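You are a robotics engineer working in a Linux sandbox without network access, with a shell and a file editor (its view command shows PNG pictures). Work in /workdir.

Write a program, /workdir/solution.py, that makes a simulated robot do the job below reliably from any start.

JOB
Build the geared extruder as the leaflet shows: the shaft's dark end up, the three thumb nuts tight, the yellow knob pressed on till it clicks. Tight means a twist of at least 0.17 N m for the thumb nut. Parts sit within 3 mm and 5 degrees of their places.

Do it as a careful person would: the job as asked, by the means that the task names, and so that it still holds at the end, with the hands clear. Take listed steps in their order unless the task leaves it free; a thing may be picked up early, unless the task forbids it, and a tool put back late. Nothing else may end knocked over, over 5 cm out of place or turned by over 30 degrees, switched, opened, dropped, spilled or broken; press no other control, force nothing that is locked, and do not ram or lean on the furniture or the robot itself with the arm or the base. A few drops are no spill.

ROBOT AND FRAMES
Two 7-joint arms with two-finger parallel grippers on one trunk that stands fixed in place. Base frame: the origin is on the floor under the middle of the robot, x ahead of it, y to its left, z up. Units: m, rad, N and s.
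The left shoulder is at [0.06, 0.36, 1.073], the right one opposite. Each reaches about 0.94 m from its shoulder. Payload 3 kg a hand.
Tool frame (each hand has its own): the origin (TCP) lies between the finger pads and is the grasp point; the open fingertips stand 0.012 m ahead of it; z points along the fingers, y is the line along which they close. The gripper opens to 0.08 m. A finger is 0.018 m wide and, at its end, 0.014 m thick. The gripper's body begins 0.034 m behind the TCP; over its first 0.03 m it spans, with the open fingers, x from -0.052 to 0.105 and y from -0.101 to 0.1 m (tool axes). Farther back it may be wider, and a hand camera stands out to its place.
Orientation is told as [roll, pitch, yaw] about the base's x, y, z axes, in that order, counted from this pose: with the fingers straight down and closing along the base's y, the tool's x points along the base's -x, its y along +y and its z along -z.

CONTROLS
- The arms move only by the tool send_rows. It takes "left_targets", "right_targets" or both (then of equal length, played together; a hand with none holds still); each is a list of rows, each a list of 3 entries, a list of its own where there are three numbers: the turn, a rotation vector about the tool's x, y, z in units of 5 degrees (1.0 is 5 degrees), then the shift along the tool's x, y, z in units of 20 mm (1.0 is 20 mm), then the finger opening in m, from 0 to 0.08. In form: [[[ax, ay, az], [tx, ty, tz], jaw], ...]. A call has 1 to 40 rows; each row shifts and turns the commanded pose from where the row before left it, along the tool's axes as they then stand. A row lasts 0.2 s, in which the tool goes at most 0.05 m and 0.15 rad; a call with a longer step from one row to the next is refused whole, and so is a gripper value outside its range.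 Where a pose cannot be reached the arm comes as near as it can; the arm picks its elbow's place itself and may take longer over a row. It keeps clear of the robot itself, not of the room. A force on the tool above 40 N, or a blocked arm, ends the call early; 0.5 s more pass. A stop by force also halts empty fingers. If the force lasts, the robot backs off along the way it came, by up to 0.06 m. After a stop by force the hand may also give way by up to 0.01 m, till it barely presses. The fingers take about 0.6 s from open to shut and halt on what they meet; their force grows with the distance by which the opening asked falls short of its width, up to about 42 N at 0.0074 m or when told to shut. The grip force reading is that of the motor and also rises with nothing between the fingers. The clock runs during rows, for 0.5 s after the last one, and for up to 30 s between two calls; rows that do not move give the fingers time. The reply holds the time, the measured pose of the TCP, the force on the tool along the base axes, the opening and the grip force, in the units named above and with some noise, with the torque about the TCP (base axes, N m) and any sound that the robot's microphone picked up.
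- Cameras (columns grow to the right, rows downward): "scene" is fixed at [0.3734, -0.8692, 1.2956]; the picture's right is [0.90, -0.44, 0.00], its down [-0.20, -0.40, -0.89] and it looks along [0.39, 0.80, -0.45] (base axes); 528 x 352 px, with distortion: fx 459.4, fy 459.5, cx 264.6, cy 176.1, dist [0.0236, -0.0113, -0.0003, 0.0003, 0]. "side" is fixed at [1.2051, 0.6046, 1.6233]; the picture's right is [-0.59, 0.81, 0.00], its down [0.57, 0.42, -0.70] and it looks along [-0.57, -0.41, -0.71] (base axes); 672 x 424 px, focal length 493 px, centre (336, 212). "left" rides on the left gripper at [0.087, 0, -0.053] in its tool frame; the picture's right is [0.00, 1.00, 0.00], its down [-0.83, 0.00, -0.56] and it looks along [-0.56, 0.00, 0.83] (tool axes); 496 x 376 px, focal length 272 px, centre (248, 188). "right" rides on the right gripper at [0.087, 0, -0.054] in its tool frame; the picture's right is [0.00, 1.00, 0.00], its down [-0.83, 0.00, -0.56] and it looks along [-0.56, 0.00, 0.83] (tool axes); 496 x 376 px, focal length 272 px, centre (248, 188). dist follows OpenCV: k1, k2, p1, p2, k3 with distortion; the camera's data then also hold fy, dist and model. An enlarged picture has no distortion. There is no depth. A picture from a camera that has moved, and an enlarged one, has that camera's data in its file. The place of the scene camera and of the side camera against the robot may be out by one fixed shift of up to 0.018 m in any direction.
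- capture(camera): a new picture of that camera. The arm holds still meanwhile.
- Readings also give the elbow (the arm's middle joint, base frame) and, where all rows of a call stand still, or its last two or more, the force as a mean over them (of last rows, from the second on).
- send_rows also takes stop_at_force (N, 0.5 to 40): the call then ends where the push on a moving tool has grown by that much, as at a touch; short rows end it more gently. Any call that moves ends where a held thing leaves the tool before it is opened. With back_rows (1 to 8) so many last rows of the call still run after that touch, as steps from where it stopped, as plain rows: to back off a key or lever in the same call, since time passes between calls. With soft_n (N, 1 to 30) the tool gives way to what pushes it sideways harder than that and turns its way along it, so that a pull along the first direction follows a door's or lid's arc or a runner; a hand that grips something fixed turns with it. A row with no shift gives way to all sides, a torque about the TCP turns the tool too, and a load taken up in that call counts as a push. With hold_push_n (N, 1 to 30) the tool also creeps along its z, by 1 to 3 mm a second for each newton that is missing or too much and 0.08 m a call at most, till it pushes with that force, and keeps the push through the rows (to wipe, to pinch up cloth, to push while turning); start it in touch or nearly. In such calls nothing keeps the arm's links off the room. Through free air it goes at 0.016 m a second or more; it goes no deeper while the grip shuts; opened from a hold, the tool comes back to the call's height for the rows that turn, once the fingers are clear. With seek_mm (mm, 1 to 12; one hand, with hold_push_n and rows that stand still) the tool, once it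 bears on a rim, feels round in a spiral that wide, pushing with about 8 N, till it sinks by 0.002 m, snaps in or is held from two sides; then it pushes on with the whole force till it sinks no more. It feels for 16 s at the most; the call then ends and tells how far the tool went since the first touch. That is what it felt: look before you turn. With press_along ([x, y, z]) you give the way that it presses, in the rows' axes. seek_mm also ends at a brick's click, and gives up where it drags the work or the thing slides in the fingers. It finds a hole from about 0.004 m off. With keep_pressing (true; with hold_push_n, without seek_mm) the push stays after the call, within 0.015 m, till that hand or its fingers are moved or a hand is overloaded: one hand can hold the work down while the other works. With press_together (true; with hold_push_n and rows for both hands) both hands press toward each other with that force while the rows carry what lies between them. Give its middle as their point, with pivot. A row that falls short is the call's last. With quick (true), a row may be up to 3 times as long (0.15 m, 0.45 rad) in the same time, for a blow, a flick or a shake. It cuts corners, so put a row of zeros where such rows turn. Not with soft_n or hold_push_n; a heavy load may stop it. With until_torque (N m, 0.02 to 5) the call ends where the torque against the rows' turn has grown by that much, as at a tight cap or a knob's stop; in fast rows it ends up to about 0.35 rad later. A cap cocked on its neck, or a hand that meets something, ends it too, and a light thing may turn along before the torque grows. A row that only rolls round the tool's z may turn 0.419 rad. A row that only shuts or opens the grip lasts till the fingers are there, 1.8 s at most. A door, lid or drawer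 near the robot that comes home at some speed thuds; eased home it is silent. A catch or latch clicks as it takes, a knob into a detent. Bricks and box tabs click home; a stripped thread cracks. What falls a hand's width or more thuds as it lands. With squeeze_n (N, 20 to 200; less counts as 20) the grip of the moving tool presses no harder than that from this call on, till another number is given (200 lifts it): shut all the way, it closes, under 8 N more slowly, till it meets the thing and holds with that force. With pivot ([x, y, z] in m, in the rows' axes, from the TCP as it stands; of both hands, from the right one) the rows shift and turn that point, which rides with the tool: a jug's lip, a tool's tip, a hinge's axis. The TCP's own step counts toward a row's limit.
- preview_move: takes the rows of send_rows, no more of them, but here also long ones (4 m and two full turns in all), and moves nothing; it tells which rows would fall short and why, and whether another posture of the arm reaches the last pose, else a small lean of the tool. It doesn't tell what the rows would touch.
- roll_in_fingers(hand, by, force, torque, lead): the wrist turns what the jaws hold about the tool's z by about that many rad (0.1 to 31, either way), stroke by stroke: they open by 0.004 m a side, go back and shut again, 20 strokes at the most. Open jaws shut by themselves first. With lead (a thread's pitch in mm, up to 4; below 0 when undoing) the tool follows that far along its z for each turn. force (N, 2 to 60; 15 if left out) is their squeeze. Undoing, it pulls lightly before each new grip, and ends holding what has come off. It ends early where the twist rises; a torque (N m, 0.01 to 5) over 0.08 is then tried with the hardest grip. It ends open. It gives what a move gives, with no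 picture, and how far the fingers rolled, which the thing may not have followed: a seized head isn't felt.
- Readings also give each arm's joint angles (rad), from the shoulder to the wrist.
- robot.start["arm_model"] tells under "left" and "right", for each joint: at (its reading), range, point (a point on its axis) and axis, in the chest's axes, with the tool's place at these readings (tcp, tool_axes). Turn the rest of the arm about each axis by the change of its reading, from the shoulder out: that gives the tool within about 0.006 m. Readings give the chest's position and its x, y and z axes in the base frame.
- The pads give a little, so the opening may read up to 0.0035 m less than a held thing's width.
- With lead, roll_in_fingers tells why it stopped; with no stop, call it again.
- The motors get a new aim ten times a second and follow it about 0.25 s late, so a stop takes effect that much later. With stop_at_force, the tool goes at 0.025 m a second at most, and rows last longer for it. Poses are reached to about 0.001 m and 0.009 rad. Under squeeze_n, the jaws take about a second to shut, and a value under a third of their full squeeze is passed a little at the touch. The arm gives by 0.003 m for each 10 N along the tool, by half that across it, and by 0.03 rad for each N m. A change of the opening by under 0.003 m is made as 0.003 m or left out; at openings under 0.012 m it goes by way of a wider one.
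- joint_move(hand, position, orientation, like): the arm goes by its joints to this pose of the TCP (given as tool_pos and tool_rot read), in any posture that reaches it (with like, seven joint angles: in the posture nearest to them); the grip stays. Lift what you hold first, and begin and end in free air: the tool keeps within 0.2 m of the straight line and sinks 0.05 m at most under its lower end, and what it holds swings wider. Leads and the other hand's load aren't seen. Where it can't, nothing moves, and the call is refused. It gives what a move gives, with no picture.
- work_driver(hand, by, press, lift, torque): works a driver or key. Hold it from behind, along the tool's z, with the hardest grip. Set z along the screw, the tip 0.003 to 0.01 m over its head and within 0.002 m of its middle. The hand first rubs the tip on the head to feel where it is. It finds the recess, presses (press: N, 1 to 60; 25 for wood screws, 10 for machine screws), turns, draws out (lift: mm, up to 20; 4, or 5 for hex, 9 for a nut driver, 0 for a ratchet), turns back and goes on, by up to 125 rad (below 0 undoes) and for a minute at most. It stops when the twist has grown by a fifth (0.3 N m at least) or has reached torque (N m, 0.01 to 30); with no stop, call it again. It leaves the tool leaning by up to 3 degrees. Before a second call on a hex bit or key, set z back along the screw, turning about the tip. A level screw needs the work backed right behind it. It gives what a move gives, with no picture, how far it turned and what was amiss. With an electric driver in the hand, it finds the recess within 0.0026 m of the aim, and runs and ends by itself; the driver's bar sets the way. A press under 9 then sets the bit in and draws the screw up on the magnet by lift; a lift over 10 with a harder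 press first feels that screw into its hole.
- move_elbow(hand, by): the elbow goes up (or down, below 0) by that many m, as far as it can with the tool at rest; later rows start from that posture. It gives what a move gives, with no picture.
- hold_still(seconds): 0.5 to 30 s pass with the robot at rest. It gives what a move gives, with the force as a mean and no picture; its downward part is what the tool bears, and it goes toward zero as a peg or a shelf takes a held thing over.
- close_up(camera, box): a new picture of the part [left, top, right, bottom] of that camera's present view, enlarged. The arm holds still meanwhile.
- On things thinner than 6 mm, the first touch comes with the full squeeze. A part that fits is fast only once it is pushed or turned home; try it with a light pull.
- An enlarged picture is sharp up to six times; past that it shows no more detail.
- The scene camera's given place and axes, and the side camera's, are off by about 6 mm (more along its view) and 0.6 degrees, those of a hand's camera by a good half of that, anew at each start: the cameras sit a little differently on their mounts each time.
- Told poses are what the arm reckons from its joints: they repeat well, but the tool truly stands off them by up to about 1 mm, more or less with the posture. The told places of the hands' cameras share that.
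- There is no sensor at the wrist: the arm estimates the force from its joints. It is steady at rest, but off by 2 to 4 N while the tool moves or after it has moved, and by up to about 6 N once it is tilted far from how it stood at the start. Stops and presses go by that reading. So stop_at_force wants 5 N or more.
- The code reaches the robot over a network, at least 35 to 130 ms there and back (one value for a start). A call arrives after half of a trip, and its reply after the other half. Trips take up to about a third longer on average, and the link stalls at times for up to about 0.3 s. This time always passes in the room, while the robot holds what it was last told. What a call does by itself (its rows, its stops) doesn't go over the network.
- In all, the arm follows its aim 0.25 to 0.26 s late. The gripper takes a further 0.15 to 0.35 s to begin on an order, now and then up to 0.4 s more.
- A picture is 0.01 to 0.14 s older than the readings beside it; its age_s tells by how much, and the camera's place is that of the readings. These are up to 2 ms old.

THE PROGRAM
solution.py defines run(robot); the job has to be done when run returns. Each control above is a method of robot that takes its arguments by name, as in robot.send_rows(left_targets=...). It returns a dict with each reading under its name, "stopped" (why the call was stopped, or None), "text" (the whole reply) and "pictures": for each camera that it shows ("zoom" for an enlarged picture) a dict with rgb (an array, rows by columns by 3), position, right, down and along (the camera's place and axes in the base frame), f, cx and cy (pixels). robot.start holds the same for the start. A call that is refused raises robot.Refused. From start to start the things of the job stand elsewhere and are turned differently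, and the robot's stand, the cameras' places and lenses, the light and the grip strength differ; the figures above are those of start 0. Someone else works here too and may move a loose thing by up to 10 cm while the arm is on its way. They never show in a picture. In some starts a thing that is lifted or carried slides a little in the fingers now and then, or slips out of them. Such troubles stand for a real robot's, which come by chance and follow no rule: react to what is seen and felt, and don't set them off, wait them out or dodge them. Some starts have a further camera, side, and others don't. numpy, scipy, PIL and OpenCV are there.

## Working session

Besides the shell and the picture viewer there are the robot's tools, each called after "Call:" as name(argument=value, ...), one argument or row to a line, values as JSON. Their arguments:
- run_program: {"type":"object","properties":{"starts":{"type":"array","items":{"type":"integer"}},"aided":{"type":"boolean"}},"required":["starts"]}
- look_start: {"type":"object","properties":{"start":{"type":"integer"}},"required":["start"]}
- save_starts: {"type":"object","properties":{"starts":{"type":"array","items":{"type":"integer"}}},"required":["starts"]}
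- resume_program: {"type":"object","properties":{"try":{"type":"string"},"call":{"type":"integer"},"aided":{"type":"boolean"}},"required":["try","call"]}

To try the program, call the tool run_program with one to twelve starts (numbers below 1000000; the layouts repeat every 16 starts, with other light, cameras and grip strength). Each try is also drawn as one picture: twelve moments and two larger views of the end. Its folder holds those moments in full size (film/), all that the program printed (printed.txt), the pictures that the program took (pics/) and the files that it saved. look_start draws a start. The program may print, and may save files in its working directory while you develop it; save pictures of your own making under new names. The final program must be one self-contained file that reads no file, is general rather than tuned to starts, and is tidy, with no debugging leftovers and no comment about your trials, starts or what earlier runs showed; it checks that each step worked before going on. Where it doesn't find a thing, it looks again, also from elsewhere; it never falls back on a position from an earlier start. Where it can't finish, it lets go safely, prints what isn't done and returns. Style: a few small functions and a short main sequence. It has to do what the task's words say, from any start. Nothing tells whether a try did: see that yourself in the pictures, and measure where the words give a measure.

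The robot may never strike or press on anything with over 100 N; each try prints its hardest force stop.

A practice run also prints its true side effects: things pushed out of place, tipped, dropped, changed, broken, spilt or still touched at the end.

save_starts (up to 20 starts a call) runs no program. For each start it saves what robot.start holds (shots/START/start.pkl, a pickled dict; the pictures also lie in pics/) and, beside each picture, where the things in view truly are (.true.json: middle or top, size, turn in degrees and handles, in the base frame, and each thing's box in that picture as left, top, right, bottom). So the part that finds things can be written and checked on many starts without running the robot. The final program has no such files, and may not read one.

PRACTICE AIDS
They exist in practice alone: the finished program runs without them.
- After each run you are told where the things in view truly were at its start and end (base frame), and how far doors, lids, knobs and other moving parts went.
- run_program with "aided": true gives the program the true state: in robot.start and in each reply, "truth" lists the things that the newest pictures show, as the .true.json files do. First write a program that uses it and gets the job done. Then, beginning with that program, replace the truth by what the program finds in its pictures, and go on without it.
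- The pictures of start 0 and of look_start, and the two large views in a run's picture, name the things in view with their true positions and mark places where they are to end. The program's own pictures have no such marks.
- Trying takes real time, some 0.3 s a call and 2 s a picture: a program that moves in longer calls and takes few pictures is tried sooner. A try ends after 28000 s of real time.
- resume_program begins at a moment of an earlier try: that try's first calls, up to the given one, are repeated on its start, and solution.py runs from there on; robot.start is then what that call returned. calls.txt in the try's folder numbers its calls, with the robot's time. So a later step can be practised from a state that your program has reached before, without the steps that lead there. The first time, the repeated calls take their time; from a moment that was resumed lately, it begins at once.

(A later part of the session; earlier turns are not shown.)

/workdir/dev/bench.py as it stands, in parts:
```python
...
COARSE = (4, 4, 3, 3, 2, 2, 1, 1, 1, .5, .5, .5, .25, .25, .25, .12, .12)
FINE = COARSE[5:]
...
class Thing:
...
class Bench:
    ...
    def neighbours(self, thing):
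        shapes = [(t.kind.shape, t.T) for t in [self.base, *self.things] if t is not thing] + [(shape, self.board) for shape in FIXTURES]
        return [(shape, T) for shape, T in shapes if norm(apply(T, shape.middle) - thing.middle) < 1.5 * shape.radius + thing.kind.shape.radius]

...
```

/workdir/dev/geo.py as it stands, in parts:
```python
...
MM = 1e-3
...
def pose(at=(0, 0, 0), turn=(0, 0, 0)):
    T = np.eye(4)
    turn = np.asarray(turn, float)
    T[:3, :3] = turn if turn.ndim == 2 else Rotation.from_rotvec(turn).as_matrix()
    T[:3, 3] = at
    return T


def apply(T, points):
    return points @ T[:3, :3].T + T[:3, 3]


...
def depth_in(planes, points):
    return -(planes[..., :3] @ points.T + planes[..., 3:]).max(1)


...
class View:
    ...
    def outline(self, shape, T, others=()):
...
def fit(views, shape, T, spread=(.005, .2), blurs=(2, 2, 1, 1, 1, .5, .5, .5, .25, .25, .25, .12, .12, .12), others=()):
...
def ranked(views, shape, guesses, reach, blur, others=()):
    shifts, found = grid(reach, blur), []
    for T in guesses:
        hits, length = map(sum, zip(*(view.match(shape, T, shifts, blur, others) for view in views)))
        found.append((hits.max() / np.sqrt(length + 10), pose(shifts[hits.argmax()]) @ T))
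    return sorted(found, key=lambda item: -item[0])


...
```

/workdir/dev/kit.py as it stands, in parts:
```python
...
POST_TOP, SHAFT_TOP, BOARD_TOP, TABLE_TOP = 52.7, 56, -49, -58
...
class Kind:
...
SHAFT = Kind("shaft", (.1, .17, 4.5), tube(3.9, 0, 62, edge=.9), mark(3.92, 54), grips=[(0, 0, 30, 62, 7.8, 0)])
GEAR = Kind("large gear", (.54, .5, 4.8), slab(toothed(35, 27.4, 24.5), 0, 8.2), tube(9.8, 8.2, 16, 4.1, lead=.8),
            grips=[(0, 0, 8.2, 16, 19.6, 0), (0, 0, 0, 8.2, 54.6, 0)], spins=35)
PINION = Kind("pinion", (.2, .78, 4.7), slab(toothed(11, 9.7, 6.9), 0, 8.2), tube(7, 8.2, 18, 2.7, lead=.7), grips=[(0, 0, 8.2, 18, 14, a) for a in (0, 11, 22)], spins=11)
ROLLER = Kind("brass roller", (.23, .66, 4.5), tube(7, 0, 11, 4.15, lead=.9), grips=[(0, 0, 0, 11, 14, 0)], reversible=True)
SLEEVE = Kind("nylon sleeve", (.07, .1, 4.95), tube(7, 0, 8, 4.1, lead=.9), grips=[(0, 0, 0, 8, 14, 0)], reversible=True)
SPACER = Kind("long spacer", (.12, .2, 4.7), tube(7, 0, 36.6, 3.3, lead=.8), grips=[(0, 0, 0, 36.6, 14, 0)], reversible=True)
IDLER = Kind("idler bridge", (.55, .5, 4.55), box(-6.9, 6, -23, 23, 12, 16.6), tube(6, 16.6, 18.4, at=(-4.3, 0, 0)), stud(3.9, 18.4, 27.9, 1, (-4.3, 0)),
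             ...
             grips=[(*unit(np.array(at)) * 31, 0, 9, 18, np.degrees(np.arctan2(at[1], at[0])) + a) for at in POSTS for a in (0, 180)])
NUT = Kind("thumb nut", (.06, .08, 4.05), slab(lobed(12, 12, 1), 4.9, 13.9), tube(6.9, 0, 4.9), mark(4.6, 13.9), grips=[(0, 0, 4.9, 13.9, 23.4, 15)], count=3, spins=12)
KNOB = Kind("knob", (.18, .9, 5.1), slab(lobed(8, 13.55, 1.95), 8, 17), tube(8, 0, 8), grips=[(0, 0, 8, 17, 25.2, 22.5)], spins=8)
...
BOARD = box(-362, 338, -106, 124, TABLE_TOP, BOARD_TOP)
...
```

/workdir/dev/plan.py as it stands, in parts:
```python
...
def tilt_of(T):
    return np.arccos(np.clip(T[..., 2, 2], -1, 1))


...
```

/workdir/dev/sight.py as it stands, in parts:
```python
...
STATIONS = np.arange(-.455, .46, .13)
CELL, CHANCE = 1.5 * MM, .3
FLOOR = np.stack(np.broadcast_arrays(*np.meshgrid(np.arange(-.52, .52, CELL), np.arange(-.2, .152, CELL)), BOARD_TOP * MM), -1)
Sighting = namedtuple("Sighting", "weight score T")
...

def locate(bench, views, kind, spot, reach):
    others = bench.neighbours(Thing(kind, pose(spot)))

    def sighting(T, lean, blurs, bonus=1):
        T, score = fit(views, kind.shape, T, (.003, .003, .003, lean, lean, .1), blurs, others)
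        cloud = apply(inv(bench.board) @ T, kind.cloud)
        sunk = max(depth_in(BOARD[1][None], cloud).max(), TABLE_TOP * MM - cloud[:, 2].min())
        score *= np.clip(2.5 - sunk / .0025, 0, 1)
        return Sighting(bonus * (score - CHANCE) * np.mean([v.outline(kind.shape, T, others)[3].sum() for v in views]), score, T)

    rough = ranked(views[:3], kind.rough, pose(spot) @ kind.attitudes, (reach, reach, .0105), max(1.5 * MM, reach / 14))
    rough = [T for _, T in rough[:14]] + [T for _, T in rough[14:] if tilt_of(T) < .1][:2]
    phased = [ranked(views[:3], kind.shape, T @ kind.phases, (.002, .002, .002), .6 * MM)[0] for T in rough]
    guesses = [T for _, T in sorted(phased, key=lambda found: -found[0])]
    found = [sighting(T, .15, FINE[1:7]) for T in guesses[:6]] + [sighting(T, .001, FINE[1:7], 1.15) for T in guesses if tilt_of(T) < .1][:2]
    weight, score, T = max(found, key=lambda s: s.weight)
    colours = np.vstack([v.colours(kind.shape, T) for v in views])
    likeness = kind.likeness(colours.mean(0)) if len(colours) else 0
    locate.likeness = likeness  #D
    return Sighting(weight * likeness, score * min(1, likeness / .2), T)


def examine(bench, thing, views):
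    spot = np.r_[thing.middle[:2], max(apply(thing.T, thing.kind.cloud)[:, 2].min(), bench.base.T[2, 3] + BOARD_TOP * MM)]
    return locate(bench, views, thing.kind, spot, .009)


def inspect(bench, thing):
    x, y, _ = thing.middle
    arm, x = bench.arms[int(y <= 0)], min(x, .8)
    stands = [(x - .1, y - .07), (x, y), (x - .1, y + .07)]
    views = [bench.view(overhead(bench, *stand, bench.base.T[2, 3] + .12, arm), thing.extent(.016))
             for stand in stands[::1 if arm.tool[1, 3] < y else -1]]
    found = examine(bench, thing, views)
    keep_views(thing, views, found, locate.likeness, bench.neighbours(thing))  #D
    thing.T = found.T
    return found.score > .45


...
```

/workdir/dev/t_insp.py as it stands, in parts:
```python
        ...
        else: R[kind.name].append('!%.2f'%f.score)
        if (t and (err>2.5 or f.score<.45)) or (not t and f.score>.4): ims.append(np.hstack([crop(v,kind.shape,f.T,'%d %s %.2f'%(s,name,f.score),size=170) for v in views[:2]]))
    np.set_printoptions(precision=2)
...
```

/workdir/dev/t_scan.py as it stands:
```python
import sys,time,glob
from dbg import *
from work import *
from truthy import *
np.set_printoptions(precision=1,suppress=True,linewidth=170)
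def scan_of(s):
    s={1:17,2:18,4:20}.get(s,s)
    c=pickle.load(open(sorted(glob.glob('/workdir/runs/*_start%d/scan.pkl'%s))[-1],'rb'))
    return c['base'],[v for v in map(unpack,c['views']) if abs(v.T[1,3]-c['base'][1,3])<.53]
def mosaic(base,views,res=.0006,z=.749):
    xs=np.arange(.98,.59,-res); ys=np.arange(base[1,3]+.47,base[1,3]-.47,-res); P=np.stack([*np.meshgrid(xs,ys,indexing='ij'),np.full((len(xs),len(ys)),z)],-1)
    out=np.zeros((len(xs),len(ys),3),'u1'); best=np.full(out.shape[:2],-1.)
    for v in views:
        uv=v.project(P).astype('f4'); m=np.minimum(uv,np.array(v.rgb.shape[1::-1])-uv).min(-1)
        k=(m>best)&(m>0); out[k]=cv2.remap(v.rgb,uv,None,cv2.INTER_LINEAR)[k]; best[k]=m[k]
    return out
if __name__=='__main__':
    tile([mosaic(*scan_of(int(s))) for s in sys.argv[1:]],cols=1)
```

```bash
cd /workdir/dev; python - <<'E'
s=open('sight.py').read()
i=s.index('def locate('); j=s.index('def examine(')
s=s[:i]+'''def best_fit(bench, views, kind, guesses, reach):
    others = bench.neighbours(Thing(kind, guesses[0]))

    def sighting(T, lean, bonus=1):
        T, score = fit(views, kind.shape, T, (.003, .003, .003, lean, lean, .1), FINE[1:9], others)
        cloud = apply(inv(bench.board) @ T, kind.cloud)
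        sunk = max(depth_in(BOARD[1][None], cloud).max(), TABLE_TOP * MM - cloud[:, 2].min())
        colours = np.vstack([v.colours(kind.shape, T) for v in views])
        likeness = kind.likeness(colours.mean(0)) if len(colours) else 0
        score *= np.clip(2.5 - sunk / .0025, 0, 1) * min(1, likeness / .2)
        length = np.mean([v.outline(kind.shape, T, others)[3].sum() for v in views])
        return Sighting(bonus * (score - CHANCE) * length * likeness ** .5, score, T)

    rough = ranked(views[:3], kind.rough, guesses, (reach, reach, .0105), max(reach / 12, kind.shape.radius / 25))
    rough = [T for _, T in rough[:10]] + [T for _, T in rough[10:] if tilt_of(T) < .1][:1]
    phased = [ranked(views[:3], kind.shape, T @ kind.phases, (.002, .002, .002), .6 * MM)[0] for T in rough]
    guesses = [T for _, T in sorted(phased, key=lambda found: -found[0])]
    found = [sighting(T, .15) for T in guesses[:4]] + [sighting(T, .001, 1.15) for T in guesses if tilt_of(T) < .1][:1]
    return max(found, key=lambda s: (s.score > CHANCE, s.weight))


def locate(bench, views, kind, spot, reach):
    guesses = pose(spot) @ kind.attitudes
    level = best_fit(bench, views, kind, guesses[abs(guesses[:, 2, 2]) > .99], reach)
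    return level if level.score > SURE else best_fit(bench, views, kind, guesses, reach)


'''+s[j:]
s=s.replace("CELL, CHANCE = 1.5 * MM, .3","CELL, CHANCE, SURE = 1.5 * MM, .3, .66").replace("locate.likeness","0")
open('sight.py','w').write(s)
s=open('kit.py').read()
import re
for n,t in dict(bearing=(.35,.11,4.5),shaft=(.1,.16,4.3),pinion=(.19,.88,4.6),knob=(.18,.92,4.95),**{'large gear':(.58,.56,4.6),'brass roller':(.24,.7,4.4),'nylon sleeve':(.08,.12,4.8),'long spacer':(.09,.17,4.6),'thumb nut':(.05,.08,3.95)}).items():
    s=re.sub(r'Kind\("%s", \([^)]*\)'%n,'Kind("%s", %s'%(n,str(t).replace('0.','.')),s)
open('kit.py','w').write(s)
E
(python t_insp.py '030_*' pinion,sleeve,spacer,roller,shaft,bearing,knob > /tmp/p1.txt &  python t_insp.py '030_*' nut,gear,bridge,cover > /tmp/p2.txt; wait); cat /tmp/p1.txt /tmp/p2.txt
```

```text
knob 1s 0.69 0.70 0.74 0.76 0.77 0.79 0.79 0.80 
    tint [0.13 0.87 4.62] [0.22 1.16 4.91]
bearing 1s !0.01 !0.01 !0.01 !0.01 !0.01 !0.02 !0.02 !0.02 !0.02 !0.03 !0.11 !0.15 !0.17 !0.21 0.63 0.64 0.66 0.67 0.68 0.68 0.69 0.70 0.70 0.71 0.71 0.71 0.72 0.72 0.72 0.73 0.73 0.73 0.74 0.74 0.74 0.75 0.76 0.76 
    tint [0.33 0.1  4.3 ] [0.39 0.14 4.5 ]
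pinion 1s 0.64 0.66 0.67 0.68 0.68 0.72 0.73 0.74 
    tint [0.16 0.86 4.4 ] [0.24 1.03 4.83]
brass roller 0s 0.59 0.60 0.65 0.66 0.68 0.70 0.70 0.71 
    tint [0.16 0.63 4.17] [0.33 0.82 4.54]
nylon sleeve 1s !0.00 !0.08 !0.16 !0.17 !0.19 !0.20 !0.22 !0.23 !0.23 !0.24 !0.25 !0.30 !0.33 !0.33 !0.33 !0.34 !0.34 !0.36 !0.36 !0.37 !0.38 !0.38 !0.39 !0.39 !0.40 !0.43 !0.46 !0.46 !0.48 !0.48 0.50 0.53 0.56 0.57 0.60 0.61 0.62 0.63 
    tint [0.06 0.11 4.69] [0.11 0.15 4.84]
shaft 0s 0.74 0.75 0.75 0.76 0.77 0.80 0.81 0.83 
    tint [0.08 0.14 4.16] [0.13 0.18 4.36]
long spacer 1s !0.18 !0.21 !0.22 !0.22 !0.24 !0.27 !0.28 !0.37 0.56 0.61 0.63 0.67 0.67 0.67 0.72 
    tint [-0.02  0.06  4.46] [0.17 0.26 4.71]
cover 1s 0.74 0.78 0.80 0.81 0.85 0.86 0.88 0.91 
    tint [-0.58 -0.    4.51] [-0.54  0.05  4.63]
large gear 2s 0.54 0.58 0.62 0.63 0.63 0.64 0.67 0.68 
    tint [0.56 0.44 4.37] [0.64 0.64 4.57]
idler bridge 7s 0.32(35 v015 t45/49) 0.39(37 v015 t46/49) 0.40 0.60 0.64 0.70 0.71 0.71 
    tint [0.49 0.46 4.15] [0.61 0.66 4.37]
thumb nut 1s 0.55 0.57 0.57 0.61 0.62 0.62 0.62 0.63 0.64 0.64 0.64 0.65 0.65 0.65 0.67 0.68 0.69 0.69 0.69 0.70 0.70 0.70 0.70 0.74 
    tint [0.01 0.03 3.78] [0.09 0.15 4.13]
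```

```bash
cd /workdir/dev; python - <<'E'
s=open('sight.py').read()
s=s.replace("(.003, .003, .003, lean, lean, .1), FINE[1:9], others)","(.003, .003, .003, lean, lean, .1), blurs, others)")
s=s.replace('''    others = bench.neighbours(Thing(kind, guesses[0]))
''','''    others = bench.neighbours(Thing(kind, guesses[0]))
    blurs = [blur for blur in COARSE if .5 <= blur <= max(1, kind.shape.radius / .011)]
''')
s=s.replace("1.5 * MM, .3, .66","1.5 * MM, .35, .74").replace("return found.score > .45","return found.score > .6")
open('sight.py','w').write(s)
E
sed -i 's/f.score<.45/f.score<.6/; s/f.score>.4)/f.score>.6)/' t_insp.py
(python t_insp.py '030_*' pinion,sleeve,spacer,roller,shaft,bearing,knob > /tmp/p1.txt &  python t_insp.py '030_*' nut,gear,bridge,cover > /tmp/p2.txt; wait); cat /tmp/p1.txt /tmp/p2.txt | grep -v tint
```

```text
knob 1s 0.79 0.80 0.82 0.83 0.84 0.85 0.87 0.88 
bearing 1s !0.01 !0.01 !0.01 !0.01 !0.02 !0.02 !0.02 !0.04 !0.17 !0.24 !0.25 !0.28 !0.32 !0.35 0.79 0.80 0.81 0.82 0.82 0.82 0.82 0.83 0.83 0.83 0.83 0.83 0.83 0.84 0.84 0.84 0.84 0.84 0.84 0.84 0.84 0.84 0.86 0.86 
pinion 1s 0.78(37 v025 t107/104) 0.80 0.80 0.81 0.81 0.83 0.84 0.85 
brass roller 0s 0.78 0.80 0.82 0.83 0.84 0.85 0.85 0.86 
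nylon sleeve 1s !0.00 !0.20 !0.23 !0.27 !0.27 !0.30 !0.30 !0.34 !0.34 !0.34 !0.34 !0.37 !0.41 !0.42 !0.45 !0.45 !0.45 !0.47 !0.47 !0.48 !0.48 !0.50 !0.50 !0.53 !0.56 !0.56 !0.57 !0.59 !0.61 !0.64 0.71 0.73 0.75 0.76 0.76 0.77 0.78 0.79 
shaft 0s 0.85 0.85 0.85 0.86 0.87 0.87 0.88 0.88 
long spacer 1s !0.23 !0.30 !0.36 !0.37 !0.40 !0.40 !0.41 !0.44 0.61 0.70 0.75 0.75 0.77 0.78 0.81 
cover 2s 0.86 0.86 0.88 0.89 0.91 0.91 0.92 0.93 
large gear 1s 0.72 0.77 0.78 0.79 0.79 0.80 0.81 0.82 
idler bridge 6s 0.74 0.75 0.76 0.79 0.79 0.80 0.83 0.84 
thumb nut 1s 0.70 0.70 0.72 0.72 0.75 0.75 0.75 0.76 0.77 0.77 0.77 0.78 0.78 0.78 0.78 0.78 0.79 0.79 0.79 0.80 0.80 0.80 0.80 0.83 
```

```bash
cd /workdir/runs; for r in 019_start10 019_start8 019_start7; do echo $r; grep -B1 "seated at\|in hand" $r/log.txt | grep -v "^--" | sed 's/ moved.*//; s/  */ /g; s/ tool .*//' | paste - - | cut -c1-75 | paste - - ; done
```

```text
019_start10
 f012_bearing score 0.74	 in hand [-0.42 0.41 -0.35]	 f015_bearing score 0.66	 seated at [-0.24 0.23 4.3 ]
 f018_bearing score 0.73	 seated at [-0.25 0.27 0.07]	 f020_shaft score 0.80	 in hand [ 0.11 -0.55 -0.02]
 f023_shaft score 0.83	 seated at [ 0.08 0.08 -0.56]	 f025_gear score 0.51	 in hand [0.29 0.02 0.37]
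 f029_gear score 0.62	 seated at [ 0.31 -1.2 1.31]	 f031_pinion score 0.59	 in hand [ 0.19 -0.28 0.17]
 f034_pinion score 0.69	 seated at [-0.05 -0.15 -0.18]	 f036_roller score 0.65	 in hand [-0.76 0.12 -0.93]
 f040_roller score 0.00	 seated at [ 0.01 0.01 -23.4 ]	 f042_sleeve score 0.81	 in hand [-0.02 -0.06 0.03]
 f046_sleeve score 0.00	 seated at [-0. -0.01 -7.8 ]	 f048_spacer score 0.67	 in hand [ 0.12 -0.71 -0.29]
 f051_spacer score 0.77	 seated at [-0.45 -0.26 -0.38]	 f053_bridge score 0.65	 in hand [-0.13 0.1 -0.08]
 f056_bridge score 0.62	 seated at [-0.18 0.13 0.39]	 f059_bearing score 0.62	 in hand [-0.16 0.14 0.22]
 f062_bearing score 0.67	 seated at [-0.29 0.19 7.76]	 f064_cover score 0.75	 in hand [-0.05 -0.47 -0.32]
 f067_cover score 0.82	 seated at [ 0.16 0.67 -0.03]	 f069_bearing score 0.76	 in hand [-0.14 -0.24 -0.12]
019_start8
 f012_bearing score 0.63	 in hand [-0.56 0.49 -0.44]	 f015_bearing score 0.71	 seated at [0.34 0.05 3.14]
 f018_bearing score 0.96	 seated at [ 0.4 -0. -1.66]	 f020_shaft score 0.77	 in hand [ 0.38 0.55 -0.26]
 f023_shaft score 0.84	 seated at [ 0.2 -0.05 -0.23]	 f025_gear score 0.61	 in hand [0.42 0.02 0.02]
 f029_gear score 0.73	 seated at [-1.2 -1.04 1.31]	 f031_pinion score 0.59	 in hand [ 0.16 0.17 -0.07]
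 f034_pinion score 0.80	 seated at [0.02 0.1 0.14]	 f036_roller score 0.65	 in hand [-0.03 0.32 0.33]
 f040_roller score 0.77	 seated at [-0. 0.07 -0.4 ]	 f042_sleeve score 0.80	 in hand [-0.1 0.33 -0.13]
 f046_sleeve score 0.00	 seated at [-0.01 -0.01 -9. ]	 f048_spacer score 0.35	 in hand [ 0.1 -0.31 -0.21]
019_start7
 f012_bearing score 0.66	 in hand [-0.43 -0.18 -0.19]	 f015_bearing score 0.63	 seated at [-0.15 0.52 3.57]
 f018_bearing score 0.78	 seated at [-0.39 0.36 0.24]	 f020_shaft score 0.72	 in hand [-0.14 0.22 -0.41]
 f023_shaft score 0.73	 seated at [ 0.23 0.11 -0.92]	 f025_gear score 0.49	 in hand [-0.01 0.39 -0.1 ]
 f029_gear score 0.65	 seated at [-0.51 -0.12 0.96]	 f031_pinion score 0.55	 in hand [-0.14 -0.24 -0.34]
 f034_pinion score 0.60	 seated at [ 0.08 0.19 -0.18]	 f036_roller score 0.46	 in hand [-0.14 -0.56 0.02]
 f040_roller score 0.66	 seated at [ 0.62 -0.33 -0.05]	 f042_sleeve score 0.75	 in hand [-0.16 -0.15 -0.22]
 f046_sleeve score 0.60	 seated at [ 0.6 -0.15 0.73]	 f048_spacer score 0.71	 in hand [-0.17 0.09 -0.45]
 f051_spacer score 0.72	 seated at [-0.34 0.14 0.18]	 f053_bridge score 0.76	 in hand [-0.38 0.52 -0.52]
 f056_bridge score 0.70	 seated at [0.08 0.52 0.28]	 f059_bearing score 0.69	 in hand [-0.37 -0.41 -0.33]
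 f062_bearing score 0.79	 seated at [0.58 0.58 7.68]	 f064_cover score 0.81	 in hand [-0.1 -0.06 -0.3 ]
 f067_cover score 0.87	 seated at [ 0.25 -0.14 0.02]	 f069_bearing score 0.68	 in hand [-0.66 0.31 -0.61]
```

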